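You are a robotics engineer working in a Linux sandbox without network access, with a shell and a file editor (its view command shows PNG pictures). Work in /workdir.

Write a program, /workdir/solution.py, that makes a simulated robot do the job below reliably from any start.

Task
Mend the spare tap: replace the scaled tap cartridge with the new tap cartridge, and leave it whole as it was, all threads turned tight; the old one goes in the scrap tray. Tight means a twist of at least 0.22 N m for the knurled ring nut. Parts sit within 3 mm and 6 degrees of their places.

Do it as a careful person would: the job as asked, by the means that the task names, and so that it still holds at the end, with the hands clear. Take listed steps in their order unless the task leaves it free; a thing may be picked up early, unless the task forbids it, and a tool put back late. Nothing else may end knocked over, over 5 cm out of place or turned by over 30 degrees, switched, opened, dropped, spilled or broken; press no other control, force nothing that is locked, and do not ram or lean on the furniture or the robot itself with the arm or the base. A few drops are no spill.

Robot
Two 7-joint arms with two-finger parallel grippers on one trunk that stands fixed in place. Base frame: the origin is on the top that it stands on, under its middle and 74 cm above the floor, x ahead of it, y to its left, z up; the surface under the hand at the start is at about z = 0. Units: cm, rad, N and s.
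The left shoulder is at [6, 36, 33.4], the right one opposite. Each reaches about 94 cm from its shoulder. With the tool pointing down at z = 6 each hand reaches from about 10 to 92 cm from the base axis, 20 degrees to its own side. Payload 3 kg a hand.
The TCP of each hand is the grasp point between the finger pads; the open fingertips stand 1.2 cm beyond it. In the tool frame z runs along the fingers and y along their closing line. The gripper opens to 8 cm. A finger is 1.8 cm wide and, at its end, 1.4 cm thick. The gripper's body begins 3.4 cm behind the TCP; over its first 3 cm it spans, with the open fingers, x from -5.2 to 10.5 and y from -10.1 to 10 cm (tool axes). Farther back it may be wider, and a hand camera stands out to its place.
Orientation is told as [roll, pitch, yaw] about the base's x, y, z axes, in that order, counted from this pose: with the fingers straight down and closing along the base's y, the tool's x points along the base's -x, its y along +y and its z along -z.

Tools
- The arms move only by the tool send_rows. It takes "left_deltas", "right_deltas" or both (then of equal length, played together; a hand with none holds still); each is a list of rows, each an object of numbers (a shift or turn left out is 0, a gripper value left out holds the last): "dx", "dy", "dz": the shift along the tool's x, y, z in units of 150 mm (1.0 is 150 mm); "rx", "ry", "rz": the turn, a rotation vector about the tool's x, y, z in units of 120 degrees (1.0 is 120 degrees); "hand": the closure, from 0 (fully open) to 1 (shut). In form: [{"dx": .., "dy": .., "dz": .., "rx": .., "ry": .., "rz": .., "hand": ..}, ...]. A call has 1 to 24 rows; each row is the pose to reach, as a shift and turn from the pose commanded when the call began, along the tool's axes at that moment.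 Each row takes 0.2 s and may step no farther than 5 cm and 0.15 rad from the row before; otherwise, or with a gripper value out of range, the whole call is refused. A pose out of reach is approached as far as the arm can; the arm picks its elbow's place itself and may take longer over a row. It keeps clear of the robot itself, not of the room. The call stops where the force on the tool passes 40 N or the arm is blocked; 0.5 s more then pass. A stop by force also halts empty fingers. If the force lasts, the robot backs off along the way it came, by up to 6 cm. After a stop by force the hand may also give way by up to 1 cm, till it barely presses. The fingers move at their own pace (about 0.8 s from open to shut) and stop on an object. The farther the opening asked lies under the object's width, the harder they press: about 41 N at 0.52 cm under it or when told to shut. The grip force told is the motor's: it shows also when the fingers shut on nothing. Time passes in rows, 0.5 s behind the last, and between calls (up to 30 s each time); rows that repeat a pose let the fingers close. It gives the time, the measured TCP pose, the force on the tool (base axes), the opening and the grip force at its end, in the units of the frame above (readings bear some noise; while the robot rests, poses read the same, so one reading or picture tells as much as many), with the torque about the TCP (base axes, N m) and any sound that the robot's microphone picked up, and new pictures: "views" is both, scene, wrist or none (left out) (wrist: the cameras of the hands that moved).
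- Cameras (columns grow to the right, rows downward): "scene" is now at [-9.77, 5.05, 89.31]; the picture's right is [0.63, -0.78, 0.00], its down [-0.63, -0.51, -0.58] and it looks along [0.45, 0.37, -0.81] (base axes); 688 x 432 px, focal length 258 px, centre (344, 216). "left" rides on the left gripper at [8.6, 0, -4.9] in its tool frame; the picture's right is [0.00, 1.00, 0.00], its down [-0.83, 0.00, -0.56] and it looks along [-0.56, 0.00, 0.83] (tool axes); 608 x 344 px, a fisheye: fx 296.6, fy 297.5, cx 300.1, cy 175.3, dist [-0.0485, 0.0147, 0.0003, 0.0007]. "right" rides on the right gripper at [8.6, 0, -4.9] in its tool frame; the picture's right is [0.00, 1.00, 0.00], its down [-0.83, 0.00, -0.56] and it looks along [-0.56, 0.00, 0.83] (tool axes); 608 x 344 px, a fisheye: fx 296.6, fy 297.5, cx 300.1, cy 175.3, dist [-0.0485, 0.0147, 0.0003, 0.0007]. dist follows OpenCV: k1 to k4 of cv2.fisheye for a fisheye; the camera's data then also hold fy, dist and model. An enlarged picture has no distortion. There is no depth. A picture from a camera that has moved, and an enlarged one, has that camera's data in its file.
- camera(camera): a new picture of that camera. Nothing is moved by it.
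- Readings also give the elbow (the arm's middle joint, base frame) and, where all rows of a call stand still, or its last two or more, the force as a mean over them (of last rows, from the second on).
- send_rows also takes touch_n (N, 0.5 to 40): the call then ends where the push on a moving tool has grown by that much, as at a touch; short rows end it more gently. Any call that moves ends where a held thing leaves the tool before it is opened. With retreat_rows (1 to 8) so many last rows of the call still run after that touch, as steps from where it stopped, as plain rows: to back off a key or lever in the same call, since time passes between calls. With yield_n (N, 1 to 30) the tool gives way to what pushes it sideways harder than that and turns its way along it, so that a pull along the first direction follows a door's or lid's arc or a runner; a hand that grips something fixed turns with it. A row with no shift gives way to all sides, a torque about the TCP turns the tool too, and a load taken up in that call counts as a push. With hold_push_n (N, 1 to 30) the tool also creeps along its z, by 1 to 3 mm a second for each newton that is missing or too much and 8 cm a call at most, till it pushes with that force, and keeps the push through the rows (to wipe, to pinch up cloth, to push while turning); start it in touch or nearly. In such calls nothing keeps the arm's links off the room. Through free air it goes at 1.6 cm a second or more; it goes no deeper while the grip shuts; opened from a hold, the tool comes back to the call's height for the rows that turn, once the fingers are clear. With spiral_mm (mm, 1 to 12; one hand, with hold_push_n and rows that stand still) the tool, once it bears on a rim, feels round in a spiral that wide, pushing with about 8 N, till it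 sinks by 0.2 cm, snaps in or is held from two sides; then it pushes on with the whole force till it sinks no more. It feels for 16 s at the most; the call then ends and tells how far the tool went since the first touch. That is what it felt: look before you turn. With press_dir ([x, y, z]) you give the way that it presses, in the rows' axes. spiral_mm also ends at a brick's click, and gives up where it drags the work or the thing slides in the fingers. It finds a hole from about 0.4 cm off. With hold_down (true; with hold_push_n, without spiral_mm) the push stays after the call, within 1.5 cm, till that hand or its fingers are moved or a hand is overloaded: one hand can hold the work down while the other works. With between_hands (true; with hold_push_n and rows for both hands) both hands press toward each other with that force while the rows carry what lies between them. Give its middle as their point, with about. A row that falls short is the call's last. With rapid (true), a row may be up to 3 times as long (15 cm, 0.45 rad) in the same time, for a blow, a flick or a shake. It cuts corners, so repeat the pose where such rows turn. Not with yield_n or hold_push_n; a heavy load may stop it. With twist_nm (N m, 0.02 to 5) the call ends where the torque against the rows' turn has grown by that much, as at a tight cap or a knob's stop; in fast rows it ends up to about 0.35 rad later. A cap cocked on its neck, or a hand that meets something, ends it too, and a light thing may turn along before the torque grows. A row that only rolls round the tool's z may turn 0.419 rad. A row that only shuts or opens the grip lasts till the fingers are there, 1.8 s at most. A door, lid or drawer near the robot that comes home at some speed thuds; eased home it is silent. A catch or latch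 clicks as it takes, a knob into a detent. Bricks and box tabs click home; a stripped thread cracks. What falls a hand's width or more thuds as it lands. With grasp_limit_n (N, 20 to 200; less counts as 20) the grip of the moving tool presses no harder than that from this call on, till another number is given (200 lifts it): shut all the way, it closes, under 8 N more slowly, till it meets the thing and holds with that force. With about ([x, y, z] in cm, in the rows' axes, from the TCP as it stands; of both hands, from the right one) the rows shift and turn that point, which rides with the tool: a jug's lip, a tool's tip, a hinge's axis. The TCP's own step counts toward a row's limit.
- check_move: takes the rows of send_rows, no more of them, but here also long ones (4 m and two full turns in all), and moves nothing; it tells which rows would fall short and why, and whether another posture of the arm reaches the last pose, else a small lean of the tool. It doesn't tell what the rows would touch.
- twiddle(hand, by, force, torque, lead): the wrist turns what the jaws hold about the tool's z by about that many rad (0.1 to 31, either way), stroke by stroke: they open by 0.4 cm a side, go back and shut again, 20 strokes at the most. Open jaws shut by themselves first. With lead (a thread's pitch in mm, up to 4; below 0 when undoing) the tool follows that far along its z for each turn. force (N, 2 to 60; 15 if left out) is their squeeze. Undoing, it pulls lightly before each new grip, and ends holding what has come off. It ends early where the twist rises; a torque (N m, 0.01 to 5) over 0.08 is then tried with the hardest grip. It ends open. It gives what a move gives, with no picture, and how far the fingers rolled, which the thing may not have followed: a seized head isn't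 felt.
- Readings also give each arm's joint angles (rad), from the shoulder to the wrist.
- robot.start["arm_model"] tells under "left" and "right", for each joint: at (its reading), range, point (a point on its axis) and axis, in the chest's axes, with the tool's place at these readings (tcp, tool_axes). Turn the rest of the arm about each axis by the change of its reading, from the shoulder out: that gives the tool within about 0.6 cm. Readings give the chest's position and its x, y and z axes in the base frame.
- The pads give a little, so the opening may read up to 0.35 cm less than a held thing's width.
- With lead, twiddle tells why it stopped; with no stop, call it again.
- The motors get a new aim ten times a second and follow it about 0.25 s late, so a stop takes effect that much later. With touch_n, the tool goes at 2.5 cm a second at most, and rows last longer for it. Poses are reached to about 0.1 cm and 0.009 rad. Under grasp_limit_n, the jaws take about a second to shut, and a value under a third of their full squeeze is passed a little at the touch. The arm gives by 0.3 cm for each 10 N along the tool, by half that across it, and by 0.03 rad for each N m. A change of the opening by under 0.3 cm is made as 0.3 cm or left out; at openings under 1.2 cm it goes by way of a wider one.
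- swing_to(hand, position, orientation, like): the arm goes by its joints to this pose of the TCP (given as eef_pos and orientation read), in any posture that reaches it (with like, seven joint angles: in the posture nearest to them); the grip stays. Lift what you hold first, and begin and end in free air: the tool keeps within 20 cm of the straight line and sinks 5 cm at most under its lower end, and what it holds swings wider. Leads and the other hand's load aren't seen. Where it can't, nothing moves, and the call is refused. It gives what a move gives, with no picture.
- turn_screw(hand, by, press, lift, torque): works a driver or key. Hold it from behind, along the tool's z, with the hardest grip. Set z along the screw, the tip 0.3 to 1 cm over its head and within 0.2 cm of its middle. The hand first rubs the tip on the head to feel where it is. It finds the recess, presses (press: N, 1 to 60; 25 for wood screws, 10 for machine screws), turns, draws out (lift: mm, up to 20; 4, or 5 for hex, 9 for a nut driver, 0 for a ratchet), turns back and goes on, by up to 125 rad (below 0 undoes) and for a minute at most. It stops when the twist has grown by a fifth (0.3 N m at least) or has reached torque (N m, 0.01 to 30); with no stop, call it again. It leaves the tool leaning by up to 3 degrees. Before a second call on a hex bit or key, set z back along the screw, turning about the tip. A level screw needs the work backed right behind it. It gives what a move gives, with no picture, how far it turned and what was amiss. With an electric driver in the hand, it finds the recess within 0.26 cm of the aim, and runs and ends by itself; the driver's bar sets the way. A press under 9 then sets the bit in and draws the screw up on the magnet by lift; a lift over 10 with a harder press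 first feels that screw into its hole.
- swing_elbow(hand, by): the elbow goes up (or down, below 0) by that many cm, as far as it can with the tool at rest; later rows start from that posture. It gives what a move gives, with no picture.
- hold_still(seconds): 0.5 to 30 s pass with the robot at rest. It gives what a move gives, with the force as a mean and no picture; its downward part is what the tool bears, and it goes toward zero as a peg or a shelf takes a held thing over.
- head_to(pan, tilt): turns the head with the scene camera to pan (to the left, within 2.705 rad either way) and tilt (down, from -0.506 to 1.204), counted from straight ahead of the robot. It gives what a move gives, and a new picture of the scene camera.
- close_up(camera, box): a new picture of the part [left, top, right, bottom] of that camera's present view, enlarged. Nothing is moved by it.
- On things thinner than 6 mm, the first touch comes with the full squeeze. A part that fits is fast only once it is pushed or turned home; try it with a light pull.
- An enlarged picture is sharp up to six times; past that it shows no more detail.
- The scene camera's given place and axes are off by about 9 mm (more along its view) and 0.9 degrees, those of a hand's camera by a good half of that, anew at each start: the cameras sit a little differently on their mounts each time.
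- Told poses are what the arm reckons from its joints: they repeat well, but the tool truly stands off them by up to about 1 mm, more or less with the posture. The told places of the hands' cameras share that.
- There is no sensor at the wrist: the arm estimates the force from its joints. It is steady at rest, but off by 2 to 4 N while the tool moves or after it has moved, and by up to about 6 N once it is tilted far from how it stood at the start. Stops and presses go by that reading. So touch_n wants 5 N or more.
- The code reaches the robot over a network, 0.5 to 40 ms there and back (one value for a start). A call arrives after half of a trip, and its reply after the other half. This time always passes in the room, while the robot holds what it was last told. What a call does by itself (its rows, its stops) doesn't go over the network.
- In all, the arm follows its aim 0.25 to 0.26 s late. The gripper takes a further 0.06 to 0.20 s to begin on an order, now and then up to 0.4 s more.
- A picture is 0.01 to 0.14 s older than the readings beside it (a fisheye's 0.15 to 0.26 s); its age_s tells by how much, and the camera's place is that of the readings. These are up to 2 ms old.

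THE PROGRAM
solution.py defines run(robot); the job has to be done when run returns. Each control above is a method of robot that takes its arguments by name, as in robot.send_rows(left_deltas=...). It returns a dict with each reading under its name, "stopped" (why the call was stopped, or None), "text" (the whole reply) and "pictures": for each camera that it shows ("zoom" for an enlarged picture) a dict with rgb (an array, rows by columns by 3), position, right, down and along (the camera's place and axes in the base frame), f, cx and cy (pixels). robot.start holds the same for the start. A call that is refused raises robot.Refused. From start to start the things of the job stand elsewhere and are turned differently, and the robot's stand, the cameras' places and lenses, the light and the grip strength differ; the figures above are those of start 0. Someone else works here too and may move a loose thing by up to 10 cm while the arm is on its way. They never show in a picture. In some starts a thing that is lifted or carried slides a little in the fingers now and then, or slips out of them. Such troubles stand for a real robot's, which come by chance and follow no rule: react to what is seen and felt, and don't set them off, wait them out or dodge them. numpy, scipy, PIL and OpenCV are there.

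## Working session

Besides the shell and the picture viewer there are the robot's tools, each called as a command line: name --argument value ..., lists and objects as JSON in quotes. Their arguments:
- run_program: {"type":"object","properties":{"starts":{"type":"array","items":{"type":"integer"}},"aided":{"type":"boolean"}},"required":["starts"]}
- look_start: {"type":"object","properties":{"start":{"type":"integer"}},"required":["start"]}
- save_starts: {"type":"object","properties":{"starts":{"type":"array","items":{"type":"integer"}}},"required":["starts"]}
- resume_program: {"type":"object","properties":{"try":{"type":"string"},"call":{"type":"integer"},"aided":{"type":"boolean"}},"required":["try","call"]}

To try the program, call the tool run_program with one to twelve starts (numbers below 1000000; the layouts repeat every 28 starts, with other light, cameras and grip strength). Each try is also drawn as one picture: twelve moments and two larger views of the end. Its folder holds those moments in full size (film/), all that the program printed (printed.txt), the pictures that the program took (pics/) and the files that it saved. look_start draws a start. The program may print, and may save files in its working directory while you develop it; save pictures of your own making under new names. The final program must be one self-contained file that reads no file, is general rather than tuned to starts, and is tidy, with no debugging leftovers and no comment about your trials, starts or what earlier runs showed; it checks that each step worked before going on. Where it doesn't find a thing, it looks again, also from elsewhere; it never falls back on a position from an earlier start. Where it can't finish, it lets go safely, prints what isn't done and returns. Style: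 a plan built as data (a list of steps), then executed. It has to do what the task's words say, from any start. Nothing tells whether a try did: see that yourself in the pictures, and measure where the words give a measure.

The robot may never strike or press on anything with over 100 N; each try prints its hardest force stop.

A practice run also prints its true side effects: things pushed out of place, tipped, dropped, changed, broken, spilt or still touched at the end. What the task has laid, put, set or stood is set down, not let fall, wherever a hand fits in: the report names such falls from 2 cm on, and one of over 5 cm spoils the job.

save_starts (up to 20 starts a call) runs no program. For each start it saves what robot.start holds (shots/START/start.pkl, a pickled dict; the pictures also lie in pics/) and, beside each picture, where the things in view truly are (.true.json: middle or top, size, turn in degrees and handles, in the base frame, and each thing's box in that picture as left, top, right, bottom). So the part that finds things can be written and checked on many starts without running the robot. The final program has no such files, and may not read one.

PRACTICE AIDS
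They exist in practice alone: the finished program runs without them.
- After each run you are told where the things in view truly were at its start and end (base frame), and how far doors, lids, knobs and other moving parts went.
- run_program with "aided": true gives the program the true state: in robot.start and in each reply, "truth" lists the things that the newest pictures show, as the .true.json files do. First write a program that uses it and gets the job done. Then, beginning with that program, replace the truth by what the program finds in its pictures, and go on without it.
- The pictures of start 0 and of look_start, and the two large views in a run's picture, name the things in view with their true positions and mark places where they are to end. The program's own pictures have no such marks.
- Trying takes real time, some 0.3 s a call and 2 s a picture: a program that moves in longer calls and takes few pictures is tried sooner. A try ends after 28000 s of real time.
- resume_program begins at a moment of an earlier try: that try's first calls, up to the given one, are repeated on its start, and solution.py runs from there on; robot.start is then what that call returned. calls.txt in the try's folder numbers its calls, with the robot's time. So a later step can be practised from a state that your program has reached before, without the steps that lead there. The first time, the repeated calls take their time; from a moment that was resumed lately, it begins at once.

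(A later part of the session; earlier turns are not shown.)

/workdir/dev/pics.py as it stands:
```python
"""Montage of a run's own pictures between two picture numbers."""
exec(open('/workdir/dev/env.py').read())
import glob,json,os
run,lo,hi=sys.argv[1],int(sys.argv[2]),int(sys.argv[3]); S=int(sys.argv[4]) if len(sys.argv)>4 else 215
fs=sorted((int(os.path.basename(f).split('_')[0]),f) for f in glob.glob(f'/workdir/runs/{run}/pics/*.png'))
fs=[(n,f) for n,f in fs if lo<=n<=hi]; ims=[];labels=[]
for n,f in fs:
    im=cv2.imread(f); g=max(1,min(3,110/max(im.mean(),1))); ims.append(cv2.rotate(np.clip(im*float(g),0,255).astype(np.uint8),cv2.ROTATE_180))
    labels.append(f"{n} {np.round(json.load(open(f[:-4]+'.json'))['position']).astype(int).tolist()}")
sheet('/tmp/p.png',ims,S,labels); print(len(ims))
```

run_program --starts '[150,158,163,164,165,166,167,168,169,170,171,172]'

```text
start 150: the program ran to its end; ended at 453 s after 333 calls; force stops 0; side effects: none; picture: runs/047_start150/film.png
truly, at the start (base frame, cm): new tap cartridge middle [23.1, 22.0, 4.2], turned 77.0 degrees; tap handle middle [35.5, 28.9, 15.0], turned -90.0 degrees; dome cover middle [35.5, 25.5, 12.3], turned -90.0 degrees; scrap tray top [36.3, 10.6, 0.4], turned 30.0 degrees; pump unit middle [52.5, -9.5, 7.6], turned -90.0 degrees; filter housing middle [39.1, 69.0, 6.9], turned -90.0 degrees; filter housing middle [30.3, 69.0, 6.9], turned -90.0 degrees; turned pump stand middle [52.5, -9.5, 5.0], turned -90.0 degrees; filter housing middle [21.5, 69.0, 6.9], turned -90.0 degrees; soap flask middle [43.5, -11.5, 5.6], turned -90.0 degrees; leaflet middle [60.9, 34.5, 13.3], turned -105.0 degrees; rail bow middle [52.4, -31.0, 7.5], turned -90.0 degrees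; leaflet middle [67.9, -29.5, 13.3], turned -90.0 degrees
truly, at the end (base frame, cm): new tap cartridge middle [35.4, 25.5, 10.8], turned -89.0 degrees; tap handle middle [35.6, 28.9, 15.0], turned -90.0 degrees; dome cover middle [35.5, 25.5, 12.3], turned -152.0 degrees; scaled tap cartridge middle [36.4, 10.4, 4.6], turned -30.0 degrees; scrap tray top [36.3, 10.6, 0.4], turned 30.0 degrees; pump unit middle [52.5, -9.5, 7.6], turned -90.0 degrees; rail bow middle [52.4, -31.0, 7.5], turned -90.0 degrees; soap flask middle [43.5, -11.5, 5.6], turned -90.0 degrees; turned pump stand middle [52.5, -9.5, 5.0], turned -90.0 degrees; filter housing middle [30.3, 69.0, 6.9], turned -90.0 degrees; leaflet middle [67.9, -29.5, 13.3], turned -90.0 degrees; filter housing middle [21.5, 69.0, 6.9], turned -90.0 degrees; filter housing middle [39.1, 69.0, 6.9], turned -90.0 degrees; pump collar middle [35.0, -13.0, 1.0], turned -90.0 degrees
The tap is mended.

start 158: the program ran to its end; ended at 529 s after 400 calls; force stops 0; side effects: none; picture: runs/047_start158/film.png
truly, at the start (base frame, cm): new tap cartridge middle [25.1, 36.5, 4.2], turned 2.0 degrees; tap handle middle [30.5, 28.9, 15.0], turned -90.0 degrees; dome cover middle [30.5, 25.5, 12.3], turned -90.0 degrees; scrap tray top [24.1, 11.1, 0.4], turned 19.0 degrees; pump unit middle [47.5, -9.5, 7.6], turned -90.0 degrees; turned pump stand middle [47.5, -9.5, 5.0], turned -90.0 degrees; soap flask middle [38.5, -11.5, 5.6], turned -90.0 degrees; leaflet middle [61.4, 31.5, 13.3], turned -90.0 degrees
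truly, at the end (base frame, cm): new tap cartridge middle [30.3, 25.4, 10.8], turned -89.0 degrees; tap handle middle [30.5, 28.8, 15.0], turned -89.0 degrees; dome cover middle [30.5, 25.5, 12.3], turned -17.0 degrees; scaled tap cartridge middle [23.8, 10.9, 4.6], turned -90.0 degrees; scrap tray top [24.1, 11.1, 0.4], turned 19.0 degrees; pump unit middle [47.5, -9.5, 7.6], turned -90.0 degrees; rail bow middle [47.4, -31.0, 7.5], turned -90.0 degrees; turned pump stand middle [47.5, -9.5, 5.0], turned -90.0 degrees; soap flask middle [38.5, -11.5, 5.6], turned -90.0 degrees; leaflet middle [62.9, -29.5, 13.3], turned -90.0 degrees; filter housing middle [34.1, 69.0, 6.9], turned -90.0 degrees; filter housing middle [25.3, 69.0, 6.9], turned -90.0 degrees; filter housing middle [16.5, 69.0, 6.9], turned -90.0 degrees
put the new cartridge in: the right hand finds no way
The tap is mended.

start 163: the program ran to its end; ended at 515 s after 378 calls; force stops 0; side effects: none; picture: runs/047_start163/film.png
truly, at the start (base frame, cm): new tap cartridge middle [28.1, 46.2, 4.2], turned -149.0 degrees; tap handle middle [30.5, 33.9, 15.0], turned -90.0 degrees; dome cover middle [30.5, 30.5, 12.3], turned -90.0 degrees; scrap tray top [22.9, 16.1, 0.4], turned 6.0 degrees; pump unit middle [47.5, -4.5, 7.6], turned -90.0 degrees; turned pump stand middle [47.5, -4.5, 5.0], turned -90.0 degrees; filter housing middle [34.1, 74.0, 6.9], turned -90.0 degrees; leaflet middle [58.8, 29.9, 13.3], turned -98.0 degrees; soap flask middle [38.5, -6.5, 5.6], turned -90.0 degrees; filter housing middle [25.3, 74.0, 6.9], turned -90.0 degrees; leaflet middle [62.9, -24.5, 13.3], turned -90.0 degrees; rail bow middle [47.4, -26.0, 7.5], turned -90.0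 degrees; filter housing middle [16.5, 74.0, 6.9], turned -90.0 degrees
truly, at the end (base frame, cm): new tap cartridge middle [30.3, 30.5, 10.8], turned -89.0 degrees; tap handle middle [30.4, 33.9, 15.0], turned -89.0 degrees; dome cover middle [30.5, 30.5, 12.3], turned -71.0 degrees; scaled tap cartridge middle [22.7, 16.1, 4.6], turned -60.0 degrees; scrap tray top [22.9, 16.1, 0.4], turned 6.0 degrees; pump unit middle [47.5, -4.5, 7.6], turned -90.0 degrees; rail bow middle [47.4, -26.0, 7.5], turned -90.0 degrees; turned pump stand middle [47.5, -4.5, 5.0], turned -90.0 degrees; leaflet middle [62.9, -24.5, 13.3], turned -90.0 degrees; soap flask middle [38.5, -6.5, 5.6], turned -90.0 degrees; filter housing middle [34.1, 74.0, 6.9], turned -90.0 degrees; filter housing middle [25.3, 74.0, 6.9], turned -90.0 degrees; long drilled block middle [47.5, -26.0, 1.7], turned -90.0 degrees; filter housing middle [16.5, 74.0, 6.9], turned -90.0 degrees; caddy base middle [35.6, -24.5, 2.7], turned -90.0 degrees
The tap is mended.

start 164: the program ran to its end; ended at 1208 s after 725 calls; force stops 0; side effects: none; picture: runs/047_start164/film.png
truly, at the start (base frame, cm): new tap cartridge middle [29.4, 43.0, 4.2], turned -71.0 degrees; tap handle middle [35.5, 33.9, 15.0], turned -90.0 degrees; dome cover middle [35.5, 30.5, 12.3], turned -90.0 degrees; scrap tray top [27.6, 17.8, 0.4], turned -28.0 degrees; pump unit middle [52.5, -4.5, 7.6], turned -90.0 degrees; turned pump stand middle [52.5, -4.5, 5.0], turned -90.0 degrees; soap flask middle [43.5, -6.5, 5.6], turned -90.0 degrees; filter housing middle [39.1, 74.0, 6.9], turned -90.0 degrees; leaflet middle [54.2, 39.7, 13.3], turned -100.0 degrees; filter housing middle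 [30.3, 74.0, 6.9], turned -90.0 degrees; rail bow middle [52.4, -26.0, 7.5], turned -90.0 degrees; pump collar middle [35.0, -8.0, 1.0], turned -90.0 degrees; brush pot middle [28.5, 2.0, 2.4], turned -90.0 degrees; filter housing middle [21.5, 74.0, 6.9], turned -90.0 degrees; pump head middle [27.0, -8.8, 1.1], turned -90.0 degrees; scrap tray middle [27.6, 17.8, 1.1], turned -28.0 degrees
truly, at the end (base frame, cm): new tap cartridge middle [35.4, 30.5, 10.8], turned -91.0 degrees; tap handle middle [35.5, 33.8, 15.0], turned -91.0 degrees; dome cover middle [35.5, 30.5, 12.3], turned -131.0 degrees; scaled tap cartridge middle [27.3, 16.9, 4.6], turned -90.0 degrees; scrap tray top [27.2, 16.7, 0.4], turned -21.0 degrees; pump unit middle [52.5, -4.5, 7.6], turned -90.0 degrees; rail bow middle [52.4, -26.0, 7.5], turned -90.0 degrees; soap flask middle [43.5, -6.5, 5.6], turned -90.0 degrees; turned pump stand middle [52.5, -4.5, 5.0], turned -90.0 degrees; leaflet middle [67.9, -24.5, 13.3], turned -90.0 degrees; filter housing middle [30.3, 74.0, 6.9], turned -90.0 degrees; filter housing middle [21.5, 74.0, 6.9], turned -90.0 degrees; filter housing middle [39.1, 74.0, 6.9], turned -90.0 degrees; long drilled block middle [52.5, -26.0, 1.7], turned -90.0 degrees; caddy base middle [40.6, -24.5, 2.7], turned -90.0 degrees; pump collar middle [35.0, -8.0, 1.0], turned -90.0 degrees
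take the handle off: the handle left the fingers
put the new cartridge in: the new cartridge left the fingers
The tap is mended.

start 165: the program ran to its end; ended at 504 s after 376 calls; force stops 0; side effects: none; picture: runs/047_start165/film.png
truly, at the start (base frame, cm): new tap cartridge middle [25.4, 55.2, 4.2], turned -154.0 degrees; tap handle middle [35.5, 38.9, 15.0], turned -90.0 degrees; dome cover middle [35.5, 35.5, 12.3], turned -90.0 degrees; scrap tray top [29.3, 19.3, 0.4], turned -34.0 degrees; pump unit middle [52.5, 0.5, 7.6], turned -90.0 degrees; soap flask middle [43.5, -1.5, 5.6], turned -90.0 degrees; leaflet middle [58.6, 35.1, 13.3], turned -108.0 degrees; turned pump stand middle [52.5, 0.5, 5.0], turned -90.0 degrees; filter housing middle [39.1, 79.0, 6.9], turned -90.0 degrees; filter housing middle [30.3, 79.0, 6.9], turned -90.0 degrees; rail bow middle [52.4, -21.0, 7.5], turned -90.0 degrees; filter housing middle [21.5, 79.0, 6.9], turned -90.0 degrees; pump collar middle [35.0, -3.0, 1.0], turned -90.0 degrees; brush pot middle [28.5, 7.0, 2.4], turned -90.0 degrees
truly, at the end (base frame, cm): new tap cartridge middle [35.4, 35.5, 10.8], turned -89.0 degrees; tap handle middle [35.5, 38.9, 15.0], turned -90.0 degrees; dome cover middle [35.5, 35.5, 12.3], turned -132.0 degrees; scaled tap cartridge middle [29.0, 19.3, 4.6], turned -90.0 degrees; scrap tray top [29.3, 19.3, 0.4], turned -34.0 degrees; rail bow middle [52.4, -21.0, 7.5], turned -90.0 degrees; pump unit middle [52.5, 0.5, 7.6], turned -90.0 degrees; soap flask middle [43.5, -1.5, 5.6], turned -90.0 degrees; leaflet middle [67.9, -19.5, 13.3], turned -90.0 degrees; turned pump stand middle [52.5, 0.5, 5.0], turned -90.0 degrees;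 long drilled block middle [52.5, -21.0, 1.7], turned -90.0 degrees; caddy base middle [40.6, -19.5, 2.7], turned -90.0 degrees; filter housing middle [30.3, 79.0, 6.9], turned -90.0 degrees; pump collar middle [35.0, -3.0, 1.0], turned -90.0 degrees; filter housing middle [21.5, 79.0, 6.9], turned -90.0 degrees; filter housing middle [39.1, 79.0, 6.9], turned -90.0 degrees
The tap is mended.

start 166: the program ran to its end; ended at 440 s after 328 calls; force stops 0; side effects: none; picture: runs/047_start166/film.png
truly, at the start (base frame, cm): new tap cartridge middle [23.3, 32.3, 4.2], turned -142.0 degrees; tap handle middle [35.5, 33.9, 15.0], turned -90.0 degrees; dome cover middle [35.5, 30.5, 12.3], turned -90.0 degrees; scrap tray top [25.0, 15.1, 0.4], turned -32.0 degrees; pump unit middle [52.5, -4.5, 7.6], turned -90.0 degrees; turned pump stand middle [52.5, -4.5, 5.0], turned -90.0 degrees; filter housing middle [39.1, 74.0, 6.9], turned -90.0 degrees; soap flask middle [43.5, -6.5, 5.6], turned -90.0 degrees; filter housing middle [30.3, 74.0, 6.9], turned -90.0 degrees; rail bow middle [52.4, -26.0, 7.5], turned -90.0 degrees; leaflet middle [55.8, 28.1, 13.3], turned -73.0 degrees; filter housing middle [21.5, 74.0, 6.9], turned -90.0 degrees; leaflet middle [67.9, -24.5, 13.3], turned -90.0 degrees; pump collar middle [35.0, -8.0, 1.0], turned -90.0 degrees
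truly, at the end (base frame, cm): new tap cartridge middle [35.4, 30.5, 10.8], turned -90.0 degrees; tap handle middle [35.5, 33.9, 15.0], turned -90.0 degrees; dome cover middle [35.5, 30.5, 12.3], turned -132.0 degrees; scaled tap cartridge middle [24.9, 14.9, 4.6], turned -90.0 degrees; scrap tray top [25.0, 15.1, 0.4], turned -32.0 degrees; pump unit middle [52.5, -4.5, 7.6], turned -90.0 degrees; rail bow middle [52.4, -26.0, 7.5], turned -90.0 degrees; soap flask middle [43.5, -6.5, 5.6], turned -90.0 degrees; turned pump stand middle [52.5, -4.5, 5.0], turned -90.0 degrees; leaflet middle [67.9, -24.5, 13.3], turned -90.0 degrees; filter housing middle [30.3, 74.0, 6.9], turned -90.0 degrees; filter housing middle [21.5, 74.0, 6.9], turned -90.0 degrees; filter housing middle [39.1, 74.0, 6.9], turned -90.0 degrees; long drilled block middle [52.5, -26.0, 1.7], turned -90.0 degrees; caddy base middle [40.6, -24.5, 2.7], turned -90.0 degrees; pump collar middle [35.0, -8.0, 1.0], turned -90.0 degrees
The tap is mended.

start 167: the program ran to its end; ended at 487 s after 358 calls; force stops 0; side effects: none; picture: runs/047_start167/film.png
truly, at the start (base frame, cm): new tap cartridge middle [22.6, 35.4, 4.2], turned 108.0 degrees; tap handle middle [30.5, 28.9, 15.0], turned -90.0 degrees; dome cover middle [30.5, 25.5, 12.3], turned -90.0 degrees; scrap tray top [12.5, 14.2, 0.4], turned 4.0 degrees; pump unit middle [47.5, -9.5, 7.6], turned -90.0 degrees; turned pump stand middle [47.5, -9.5, 5.0], turned -90.0 degrees; soap flask middle [38.5, -11.5, 5.6], turned -90.0 degrees; filter housing middle [34.1, 69.0, 6.9], turned -90.0 degrees; filter housing middle [25.3, 69.0, 6.9], turned -90.0 degrees; leaflet middle [52.0, 33.0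, 13.3], turned -79.0 degrees; filter housing middle [16.5, 69.0, 6.9], turned -90.0 degrees
truly, at the end (base frame, cm): new tap cartridge middle [30.3, 25.5, 10.8], turned -91.0 degrees; tap handle middle [30.5, 28.8, 15.0], turned -90.0 degrees; dome cover middle [30.5, 25.5, 12.3], turned -167.0 degrees; scaled tap cartridge middle [12.7, 14.2, 4.6], turned -90.0 degrees; scrap tray top [12.5, 14.2, 0.4], turned 4.0 degrees; pump unit middle [47.5, -9.5, 7.6], turned -90.0 degrees; rail bow middle [47.4, -31.0, 7.5], turned -90.0 degrees; turned pump stand middle [47.5, -9.5, 5.0], turned -90.0 degrees; soap flask middle [38.5, -11.5, 5.6], turned -90.0 degrees; leaflet middle [62.9, -29.5, 13.3], turned -90.0 degrees; filter housing middle [34.1, 69.0, 6.9], turned -90.0 degrees; filter housing middle [25.3, 69.0, 6.9], turned -90.0 degrees; filter housing middle [16.5, 69.0, 6.9], turned -90.0 degrees
The tap is mended.

start 168: the program ran to its end; ended at 477 s after 360 calls; force stops 0; side effects: none; picture: runs/047_start168/film.png
truly, at the start (base frame, cm): new tap cartridge middle [24.6, 32.5, 4.2], turned -102.0 degrees; tap handle middle [35.5, 28.9, 15.0], turned -90.0 degrees; dome cover middle [35.5, 25.5, 12.3], turned -90.0 degrees; scrap tray top [22.8, 11.2, 0.4], turned 11.0 degrees; filter housing middle [39.1, 69.0, 6.9], turned -90.0 degrees; pump unit middle [52.5, -9.5, 7.6], turned -90.0 degrees; filter housing middle [30.3, 69.0, 6.9], turned -90.0 degrees; leaflet middle [57.6, 20.7, 13.3], turned -103.0 degrees; filter housing middle [21.5, 69.0, 6.9], turned -90.0 degrees; turned pump stand middle [52.5, -9.5, 5.0], turned -90.0 degrees; soap flask middle [43.5, -11.5, 5.6], turned -90.0 degrees
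truly, at the end (base frame, cm): new tap cartridge middle [35.4, 25.5, 10.8], turned -90.0 degrees; tap handle middle [35.5, 28.9, 15.0], turned -90.0 degrees; dome cover middle [35.5, 25.5, 12.3], turned 64.0 degrees; scaled tap cartridge middle [22.7, 11.2, 4.6], turned -90.0 degrees; scrap tray top [22.8, 11.2, 0.4], turned 11.0 degrees; pump unit middle [52.5, -9.5, 7.6], turned -90.0 degrees; rail bow middle [52.4, -31.0, 7.5], turned -90.0 degrees; soap flask middle [43.5, -11.5, 5.6], turned -90.0 degrees; turned pump stand middle [52.5, -9.5, 5.0], turned -90.0 degrees; filter housing middle [30.3, 69.0, 6.9], turned -90.0 degrees; filter housing middle [21.5, 69.0, 6.9], turned -90.0 degrees; filter housing middle [39.1, 69.0, 6.9], turned -90.0 degrees; leaflet middle [67.9, -29.5, 13.3], turned -90.0 degrees; pump collar middle [35.0, -13.0, 1.0], turned -90.0 degrees
The tap is mended.

start 169: the program ran to its end; ended at 561 s after 395 calls; force stops 0; side effects: none; picture: runs/047_start169/film.png
truly, at the start (base frame, cm): new tap cartridge middle [24.5, 35.3, 4.2], turned -129.0 degrees; tap handle middle [35.5, 28.9, 15.0], turned -90.0 degrees; dome cover middle [35.5, 25.5, 12.3], turned -90.0 degrees; scrap tray top [23.6, 15.0, 0.4], turned -15.0 degrees; pump unit middle [52.5, -9.5, 7.6], turned -90.0 degrees; leaflet middle [53.8, 30.1, 13.3], turned -103.0 degrees; turned pump stand middle [52.5, -9.5, 5.0], turned -90.0 degrees; soap flask middle [43.5, -11.5, 5.6], turned -90.0 degrees; filter housing middle [39.1, 69.0, 6.9], turned -90.0 degrees; filter housing middle [30.3, 69.0, 6.9], turned -90.0 degrees; filter housing middle [21.5, 69.0, 6.9], turned -90.0 degrees; brush pot middle [28.5, -3.0, 2.4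], turned -90.0 degrees
truly, at the end (base frame, cm): new tap cartridge middle [35.3, 25.5, 10.8], turned -90.0 degrees; tap handle middle [35.5, 28.8, 15.0], turned -90.0 degrees; dome cover middle [35.5, 25.5, 12.3], turned 65.0 degrees; scaled tap cartridge middle [23.4, 15.0, 4.6], turned -90.0 degrees; scrap tray top [23.6, 15.0, 0.4], turned -15.0 degrees; pump unit middle [52.5, -9.5, 7.6], turned -90.0 degrees; rail bow middle [52.4, -31.0, 7.5], turned -90.0 degrees; soap flask middle [43.5, -11.5, 5.6], turned -90.0 degrees; turned pump stand middle [52.5, -9.5, 5.0], turned -90.0 degrees; filter housing middle [30.3, 69.0, 6.9], turned -90.0 degrees; leaflet middle [67.9, -29.5, 13.3], turned -90.0 degrees; filter housing middle [21.5, 69.0, 6.9], turned -90.0 degrees; filter housing middle [39.1, 69.0, 6.9], turned -90.0 degrees; pump collar middle [35.0, -13.0, 1.0], turned -90.0 degrees
put the new cartridge in: the new cartridge left the fingers
The tap is mended.

start 170: the program ran to its end; ended at 521 s after 387 calls; force stops 0; side effects: none; picture: runs/047_start170/film.png
truly, at the start (base frame, cm): new tap cartridge middle [24.4, 41.7, 4.2], turned -99.0 degrees; tap handle middle [35.5, 28.9, 15.0], turned -90.0 degrees; dome cover middle [35.5, 25.5, 12.3], turned -90.0 degrees; scrap tray top [20.5, 28.4, 0.4], turned -90.0 degrees; pump unit middle [52.5, -9.5, 7.6], turned -90.0 degrees; filter housing middle [30.3, 69.0, 6.9], turned -90.0 degrees; filter housing middle [21.5, 69.0, 6.9], turned -90.0 degrees; filter housing middle [39.1, 69.0, 6.9], turned -90.0 degrees; turned pump stand middle [52.5, -9.5, 5.0], turned -90.0 degrees; soap flask middle [43.5, -11.5, 5.6], turned -90.0 degrees; leaflet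 middle [54.8, 26.4, 13.3], turned -82.0 degrees; scrap tray middle [20.5, 28.4, 1.1], turned -90.0 degrees; rail bow middle [52.4, -31.0, 7.5], turned -90.0 degrees
truly, at the end (base frame, cm): new tap cartridge middle [35.4, 25.5, 10.8], turned -89.0 degrees; tap handle middle [35.6, 28.9, 15.0], turned -90.0 degrees; dome cover middle [35.5, 25.5, 12.3], turned 146.0 degrees; scaled tap cartridge middle [20.6, 28.4, 4.6], turned 30.0 degrees; scrap tray top [20.5, 28.4, 0.4], turned -90.0 degrees; pump unit middle [52.5, -9.5, 7.6], turned -90.0 degrees; rail bow middle [52.4, -31.0, 7.5], turned -90.0 degrees; soap flask middle [43.5, -11.5, 5.6], turned -90.0 degrees; turned pump stand middle [52.5, -9.5, 5.0], turned -90.0 degrees; filter housing middle [30.3, 69.0, 6.9], turned -90.0 degrees; filter housing middle [21.5, 69.0, 6.9], turned -90.0 degrees; filter housing middle [39.1, 69.0, 6.9], turned -90.0 degrees; leaflet middle [67.9, -29.5, 13.3], turned -90.0 degrees; pump collar middle [35.0, -13.0, 1.0], turned -90.0 degrees
The tap is mended.

start 171: the program ran to its end; ended at 566 s after 414 calls; force stops 0; side effects: none; picture: runs/047_start171/film.png
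truly, at the start (base frame, cm): new tap cartridge middle [41.3, 35.1, 4.2], turned 161.0 degrees; tap handle middle [35.5, 28.9, 15.0], turned -90.0 degrees; dome cover middle [35.5, 25.5, 12.3], turned -90.0 degrees; scrap tray top [18.7, 13.1, 0.4], turned 30.0 degrees; pump unit middle [52.5, -9.5, 7.6], turned -90.0 degrees; leaflet middle [60.4, 34.9, 13.3], turned -89.0 degrees; turned pump stand middle [52.5, -9.5, 5.0], turned -90.0 degrees; soap flask middle [43.5, -11.5, 5.6], turned -90.0 degrees; filter housing middle [39.1, 69.0, 6.9], turned -90.0 degrees; filter housing middle [30.3, 69.0, 6.9], turned -90.0 degrees
truly, at the end (base frame, cm): new tap cartridge middle [35.3, 25.5, 10.8], turned -91.0 degrees; tap handle middle [35.5, 28.9, 15.0], turned -91.0 degrees; dome cover middle [35.5, 25.5, 12.3], turned -16.0 degrees; scaled tap cartridge middle [18.7, 12.8, 4.6], turned -60.0 degrees; scrap tray top [18.7, 13.1, 0.4], turned 30.0 degrees; pump unit middle [52.5, -9.5, 7.6], turned -90.0 degrees; rail bow middle [52.4, -31.0, 7.5], turned -90.0 degrees; soap flask middle [43.5, -11.5, 5.6], turned -90.0 degrees; turned pump stand middle [52.5, -9.5, 5.0], turned -90.0 degrees; filter housing middle [30.3, 69.0, 6.9], turned -90.0 degrees; leaflet middle [67.9, -29.5, 13.3], turned -90.0 degrees; filter housing middle [21.5, 69.0, 6.9], turned -90.0 degrees; filter housing middle [39.1, 69.0, 6.9], turned -90.0 degrees; pump collar middle [35.0, -13.0, 1.0], turned -90.0 degrees
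put the handle on: the handle has been moved
put the handle on: the handle has been moved
The tap is mended.

start 172: the program ran to its end; ended at 526 s after 378 calls; force stops 0; side effects: none; picture: runs/047_start172/film.png
truly, at the start (base frame, cm): new tap cartridge middle [22.2, 26.4, 4.2], turned 131.0 degrees; tap handle middle [35.5, 28.9, 15.0], turned -90.0 degrees; dome cover middle [35.5, 25.5, 12.3], turned -90.0 degrees; scrap tray top [32.0, 11.0, 0.4], turned 2.0 degrees; pump unit middle [52.5, -9.5, 7.6], turned -90.0 degrees; soap flask middle [43.5, -11.5, 5.6], turned -90.0 degrees; turned pump stand middle [52.5, -9.5, 5.0], turned -90.0 degrees; filter housing middle [39.1, 69.0, 6.9], turned -90.0 degrees; leaflet middle [56.0, 26.9, 13.3], turned -82.0 degrees; filter housing middle [30.3, 69.0, 6.9], turned -90.0 degrees; rail bow middle [52.4, -31.0, 7.5], turned -90.0 degrees
truly, at the end (base frame, cm): new tap cartridge middle [35.4, 25.5, 10.8], turned -91.0 degrees; tap handle middle [35.4, 28.8, 15.0], turned -90.0 degrees; dome cover middle [35.5, 25.5, 12.3], turned -16.0 degrees; scaled tap cartridge middle [32.1, 10.9, 4.6], turned -60.0 degrees; scrap tray top [32.0, 11.0, 0.4], turned 2.0 degrees; pump unit middle [52.5, -9.5, 7.6], turned -90.0 degrees; rail bow middle [52.4, -31.0, 7.5], turned -90.0 degrees; soap flask middle [43.5, -11.5, 5.6], turned -90.0 degrees; turned pump stand middle [52.5, -9.5, 5.0], turned -90.0 degrees; filter housing middle [30.3, 69.0, 6.9], turned -90.0 degrees; leaflet middle [67.9, -29.5, 13.3], turned -90.0 degrees; filter housing middle [21.5, 69.0, 6.9], turned -90.0 degrees; filter housing middle [39.1, 69.0, 6.9], turned -90.0 degrees; pump collar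 middle [35.0, -13.0, 1.0], turned -90.0 degrees
screw the ring nut on tight: the ring nut has been moved
The tap is mended.
```

```bash
cd /workdir; cmp solution.py /tmp/final_v15.py && echo same; cmp solution.py runs/047_start172/solution.py && echo ran; ls runs/047_start172/pics/*.png | sed 's/.*\///; s/_.*//' | sort -n | tail -24 | tr '\n' ' '; echo; ls runs/047_start171/pics/*.png | sed 's/.*\///; s/_.*//' | sort -n | tail -22 | tr '\n' ' '; lo=$(ls runs/047_start172/pics/*.png | sed 's/.*\///; s/_.*//' | sort -n | tail -27 | head -1); hi=$(ls runs/047_start172/pics/*.png | sed 's/.*\///; s/_.*//' | sort -n | tail -10 | head -1); python dev/pics.py 047_start172 $((10#$lo)) $((10#$hi)) 210; cp /tmp/p.png /tmp/p172.png; lo=$(ls runs/047_start171/pics/*.png | sed 's/.*\///; s/_.*//' | sort -n | tail -18 | head -1); python dev/pics.py 047_start171 $((10#$lo)) 9999 210; python -c "
import cv2,numpy as np
cv2.imwrite('/tmp/q.png',np.vstack([cv2.imread('/tmp/p172.png'),cv2.imread('/tmp/p.png')]))"
```

```text
same
ran
268 273 274 281 286 292 302 306 312 318 319 359 364 369 375 380 381 389 394 399 406 410 411 418 
334 339 345 350 355 360 369 374 378 390 395 401 406 412 417 424 432 437 443 447 448 457 18
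18
```

View /tmp/q.png

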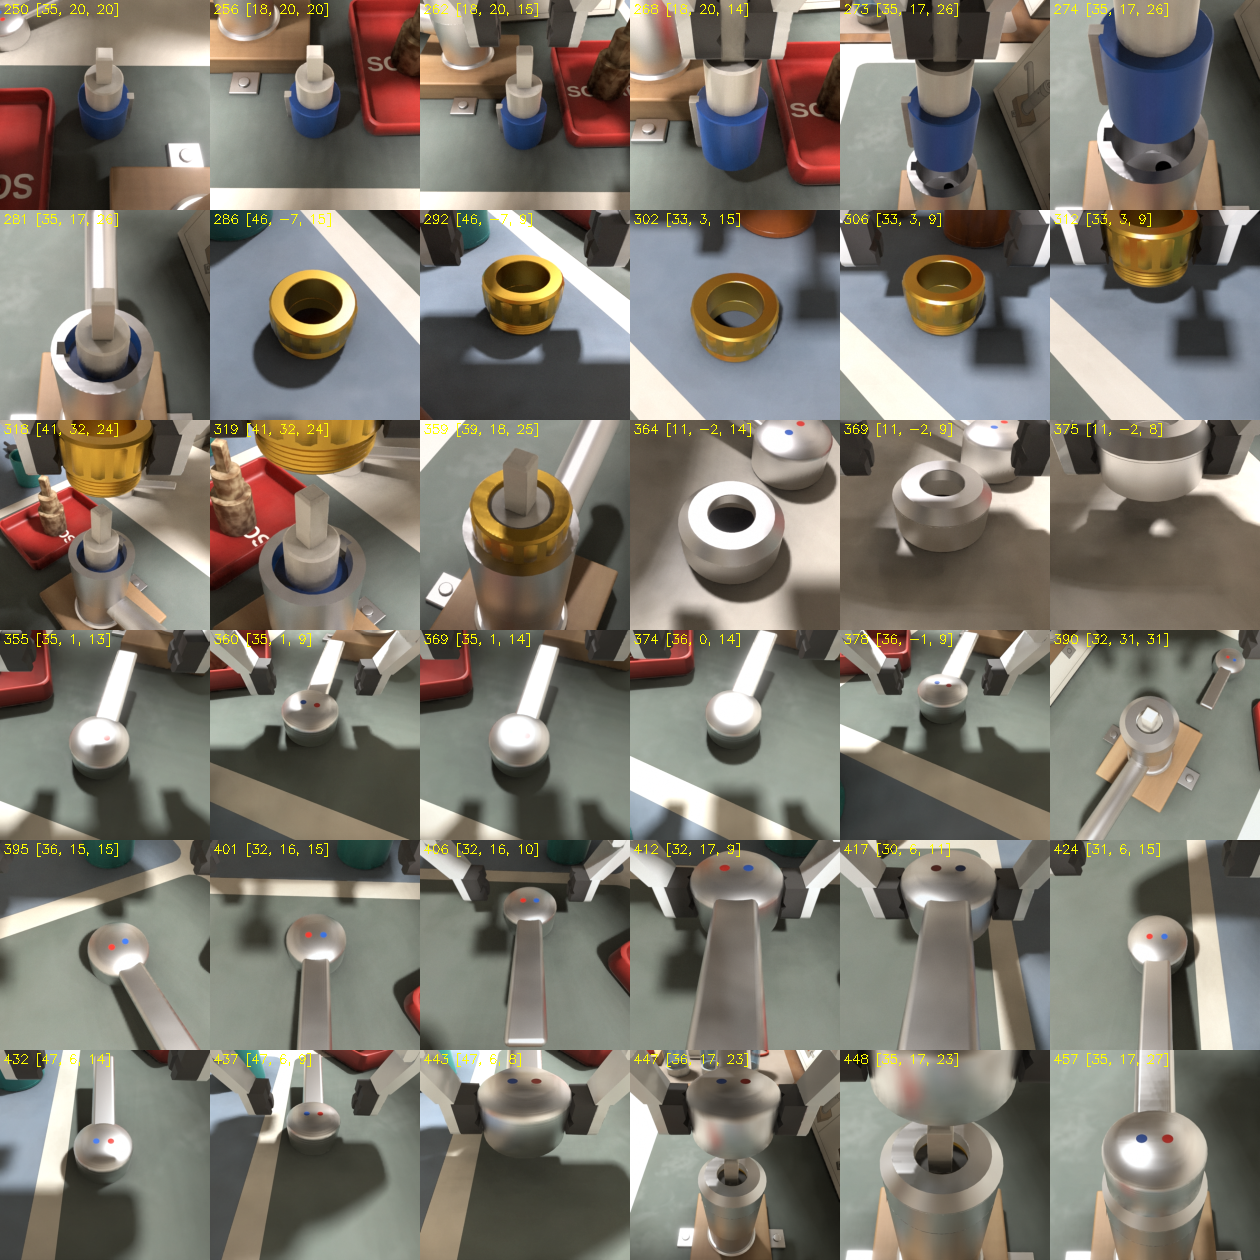

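View /workdir/runs/047_start164/film.png

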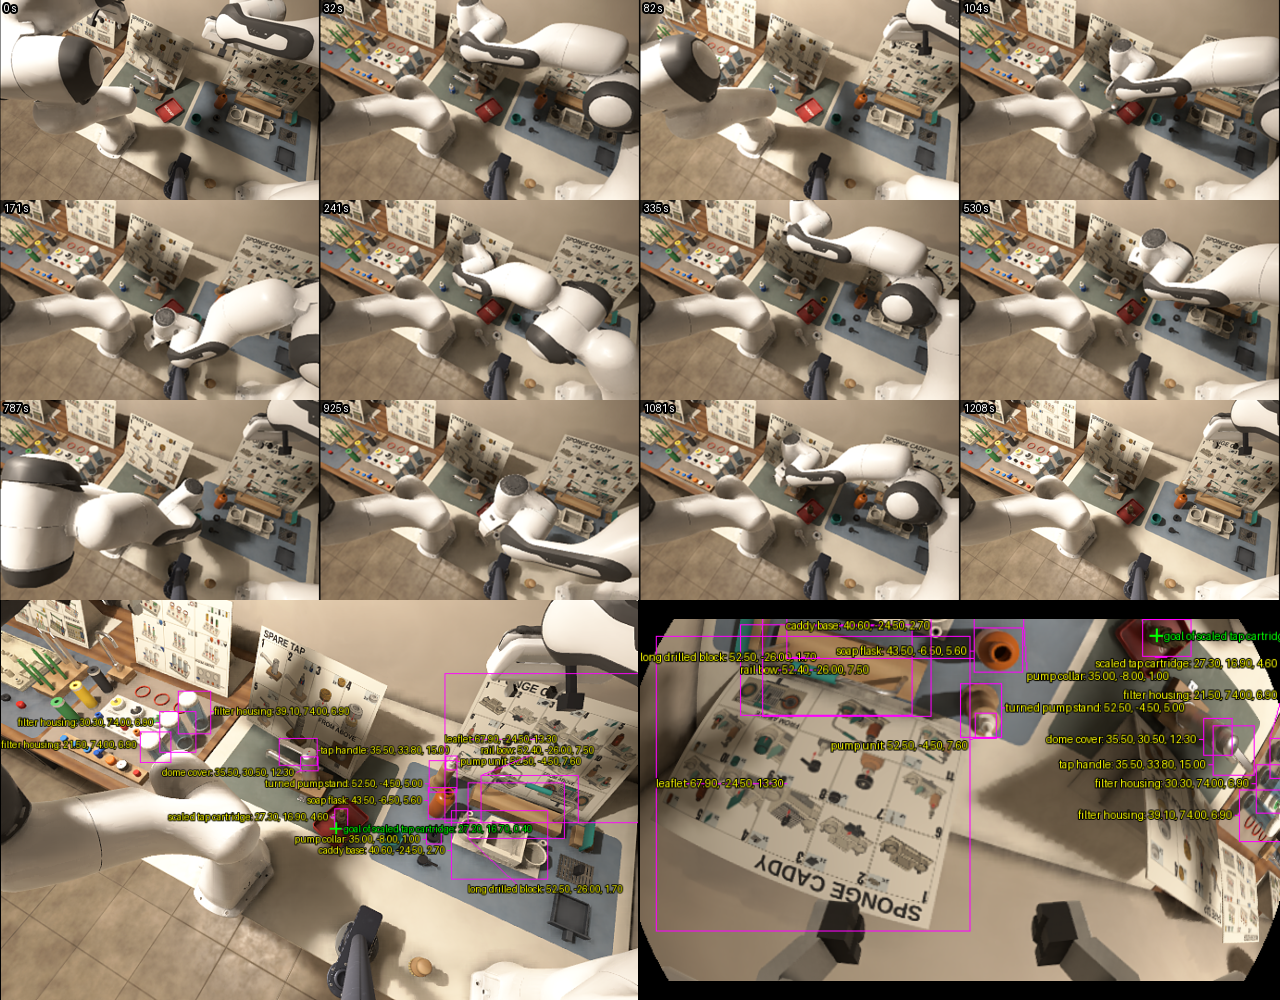

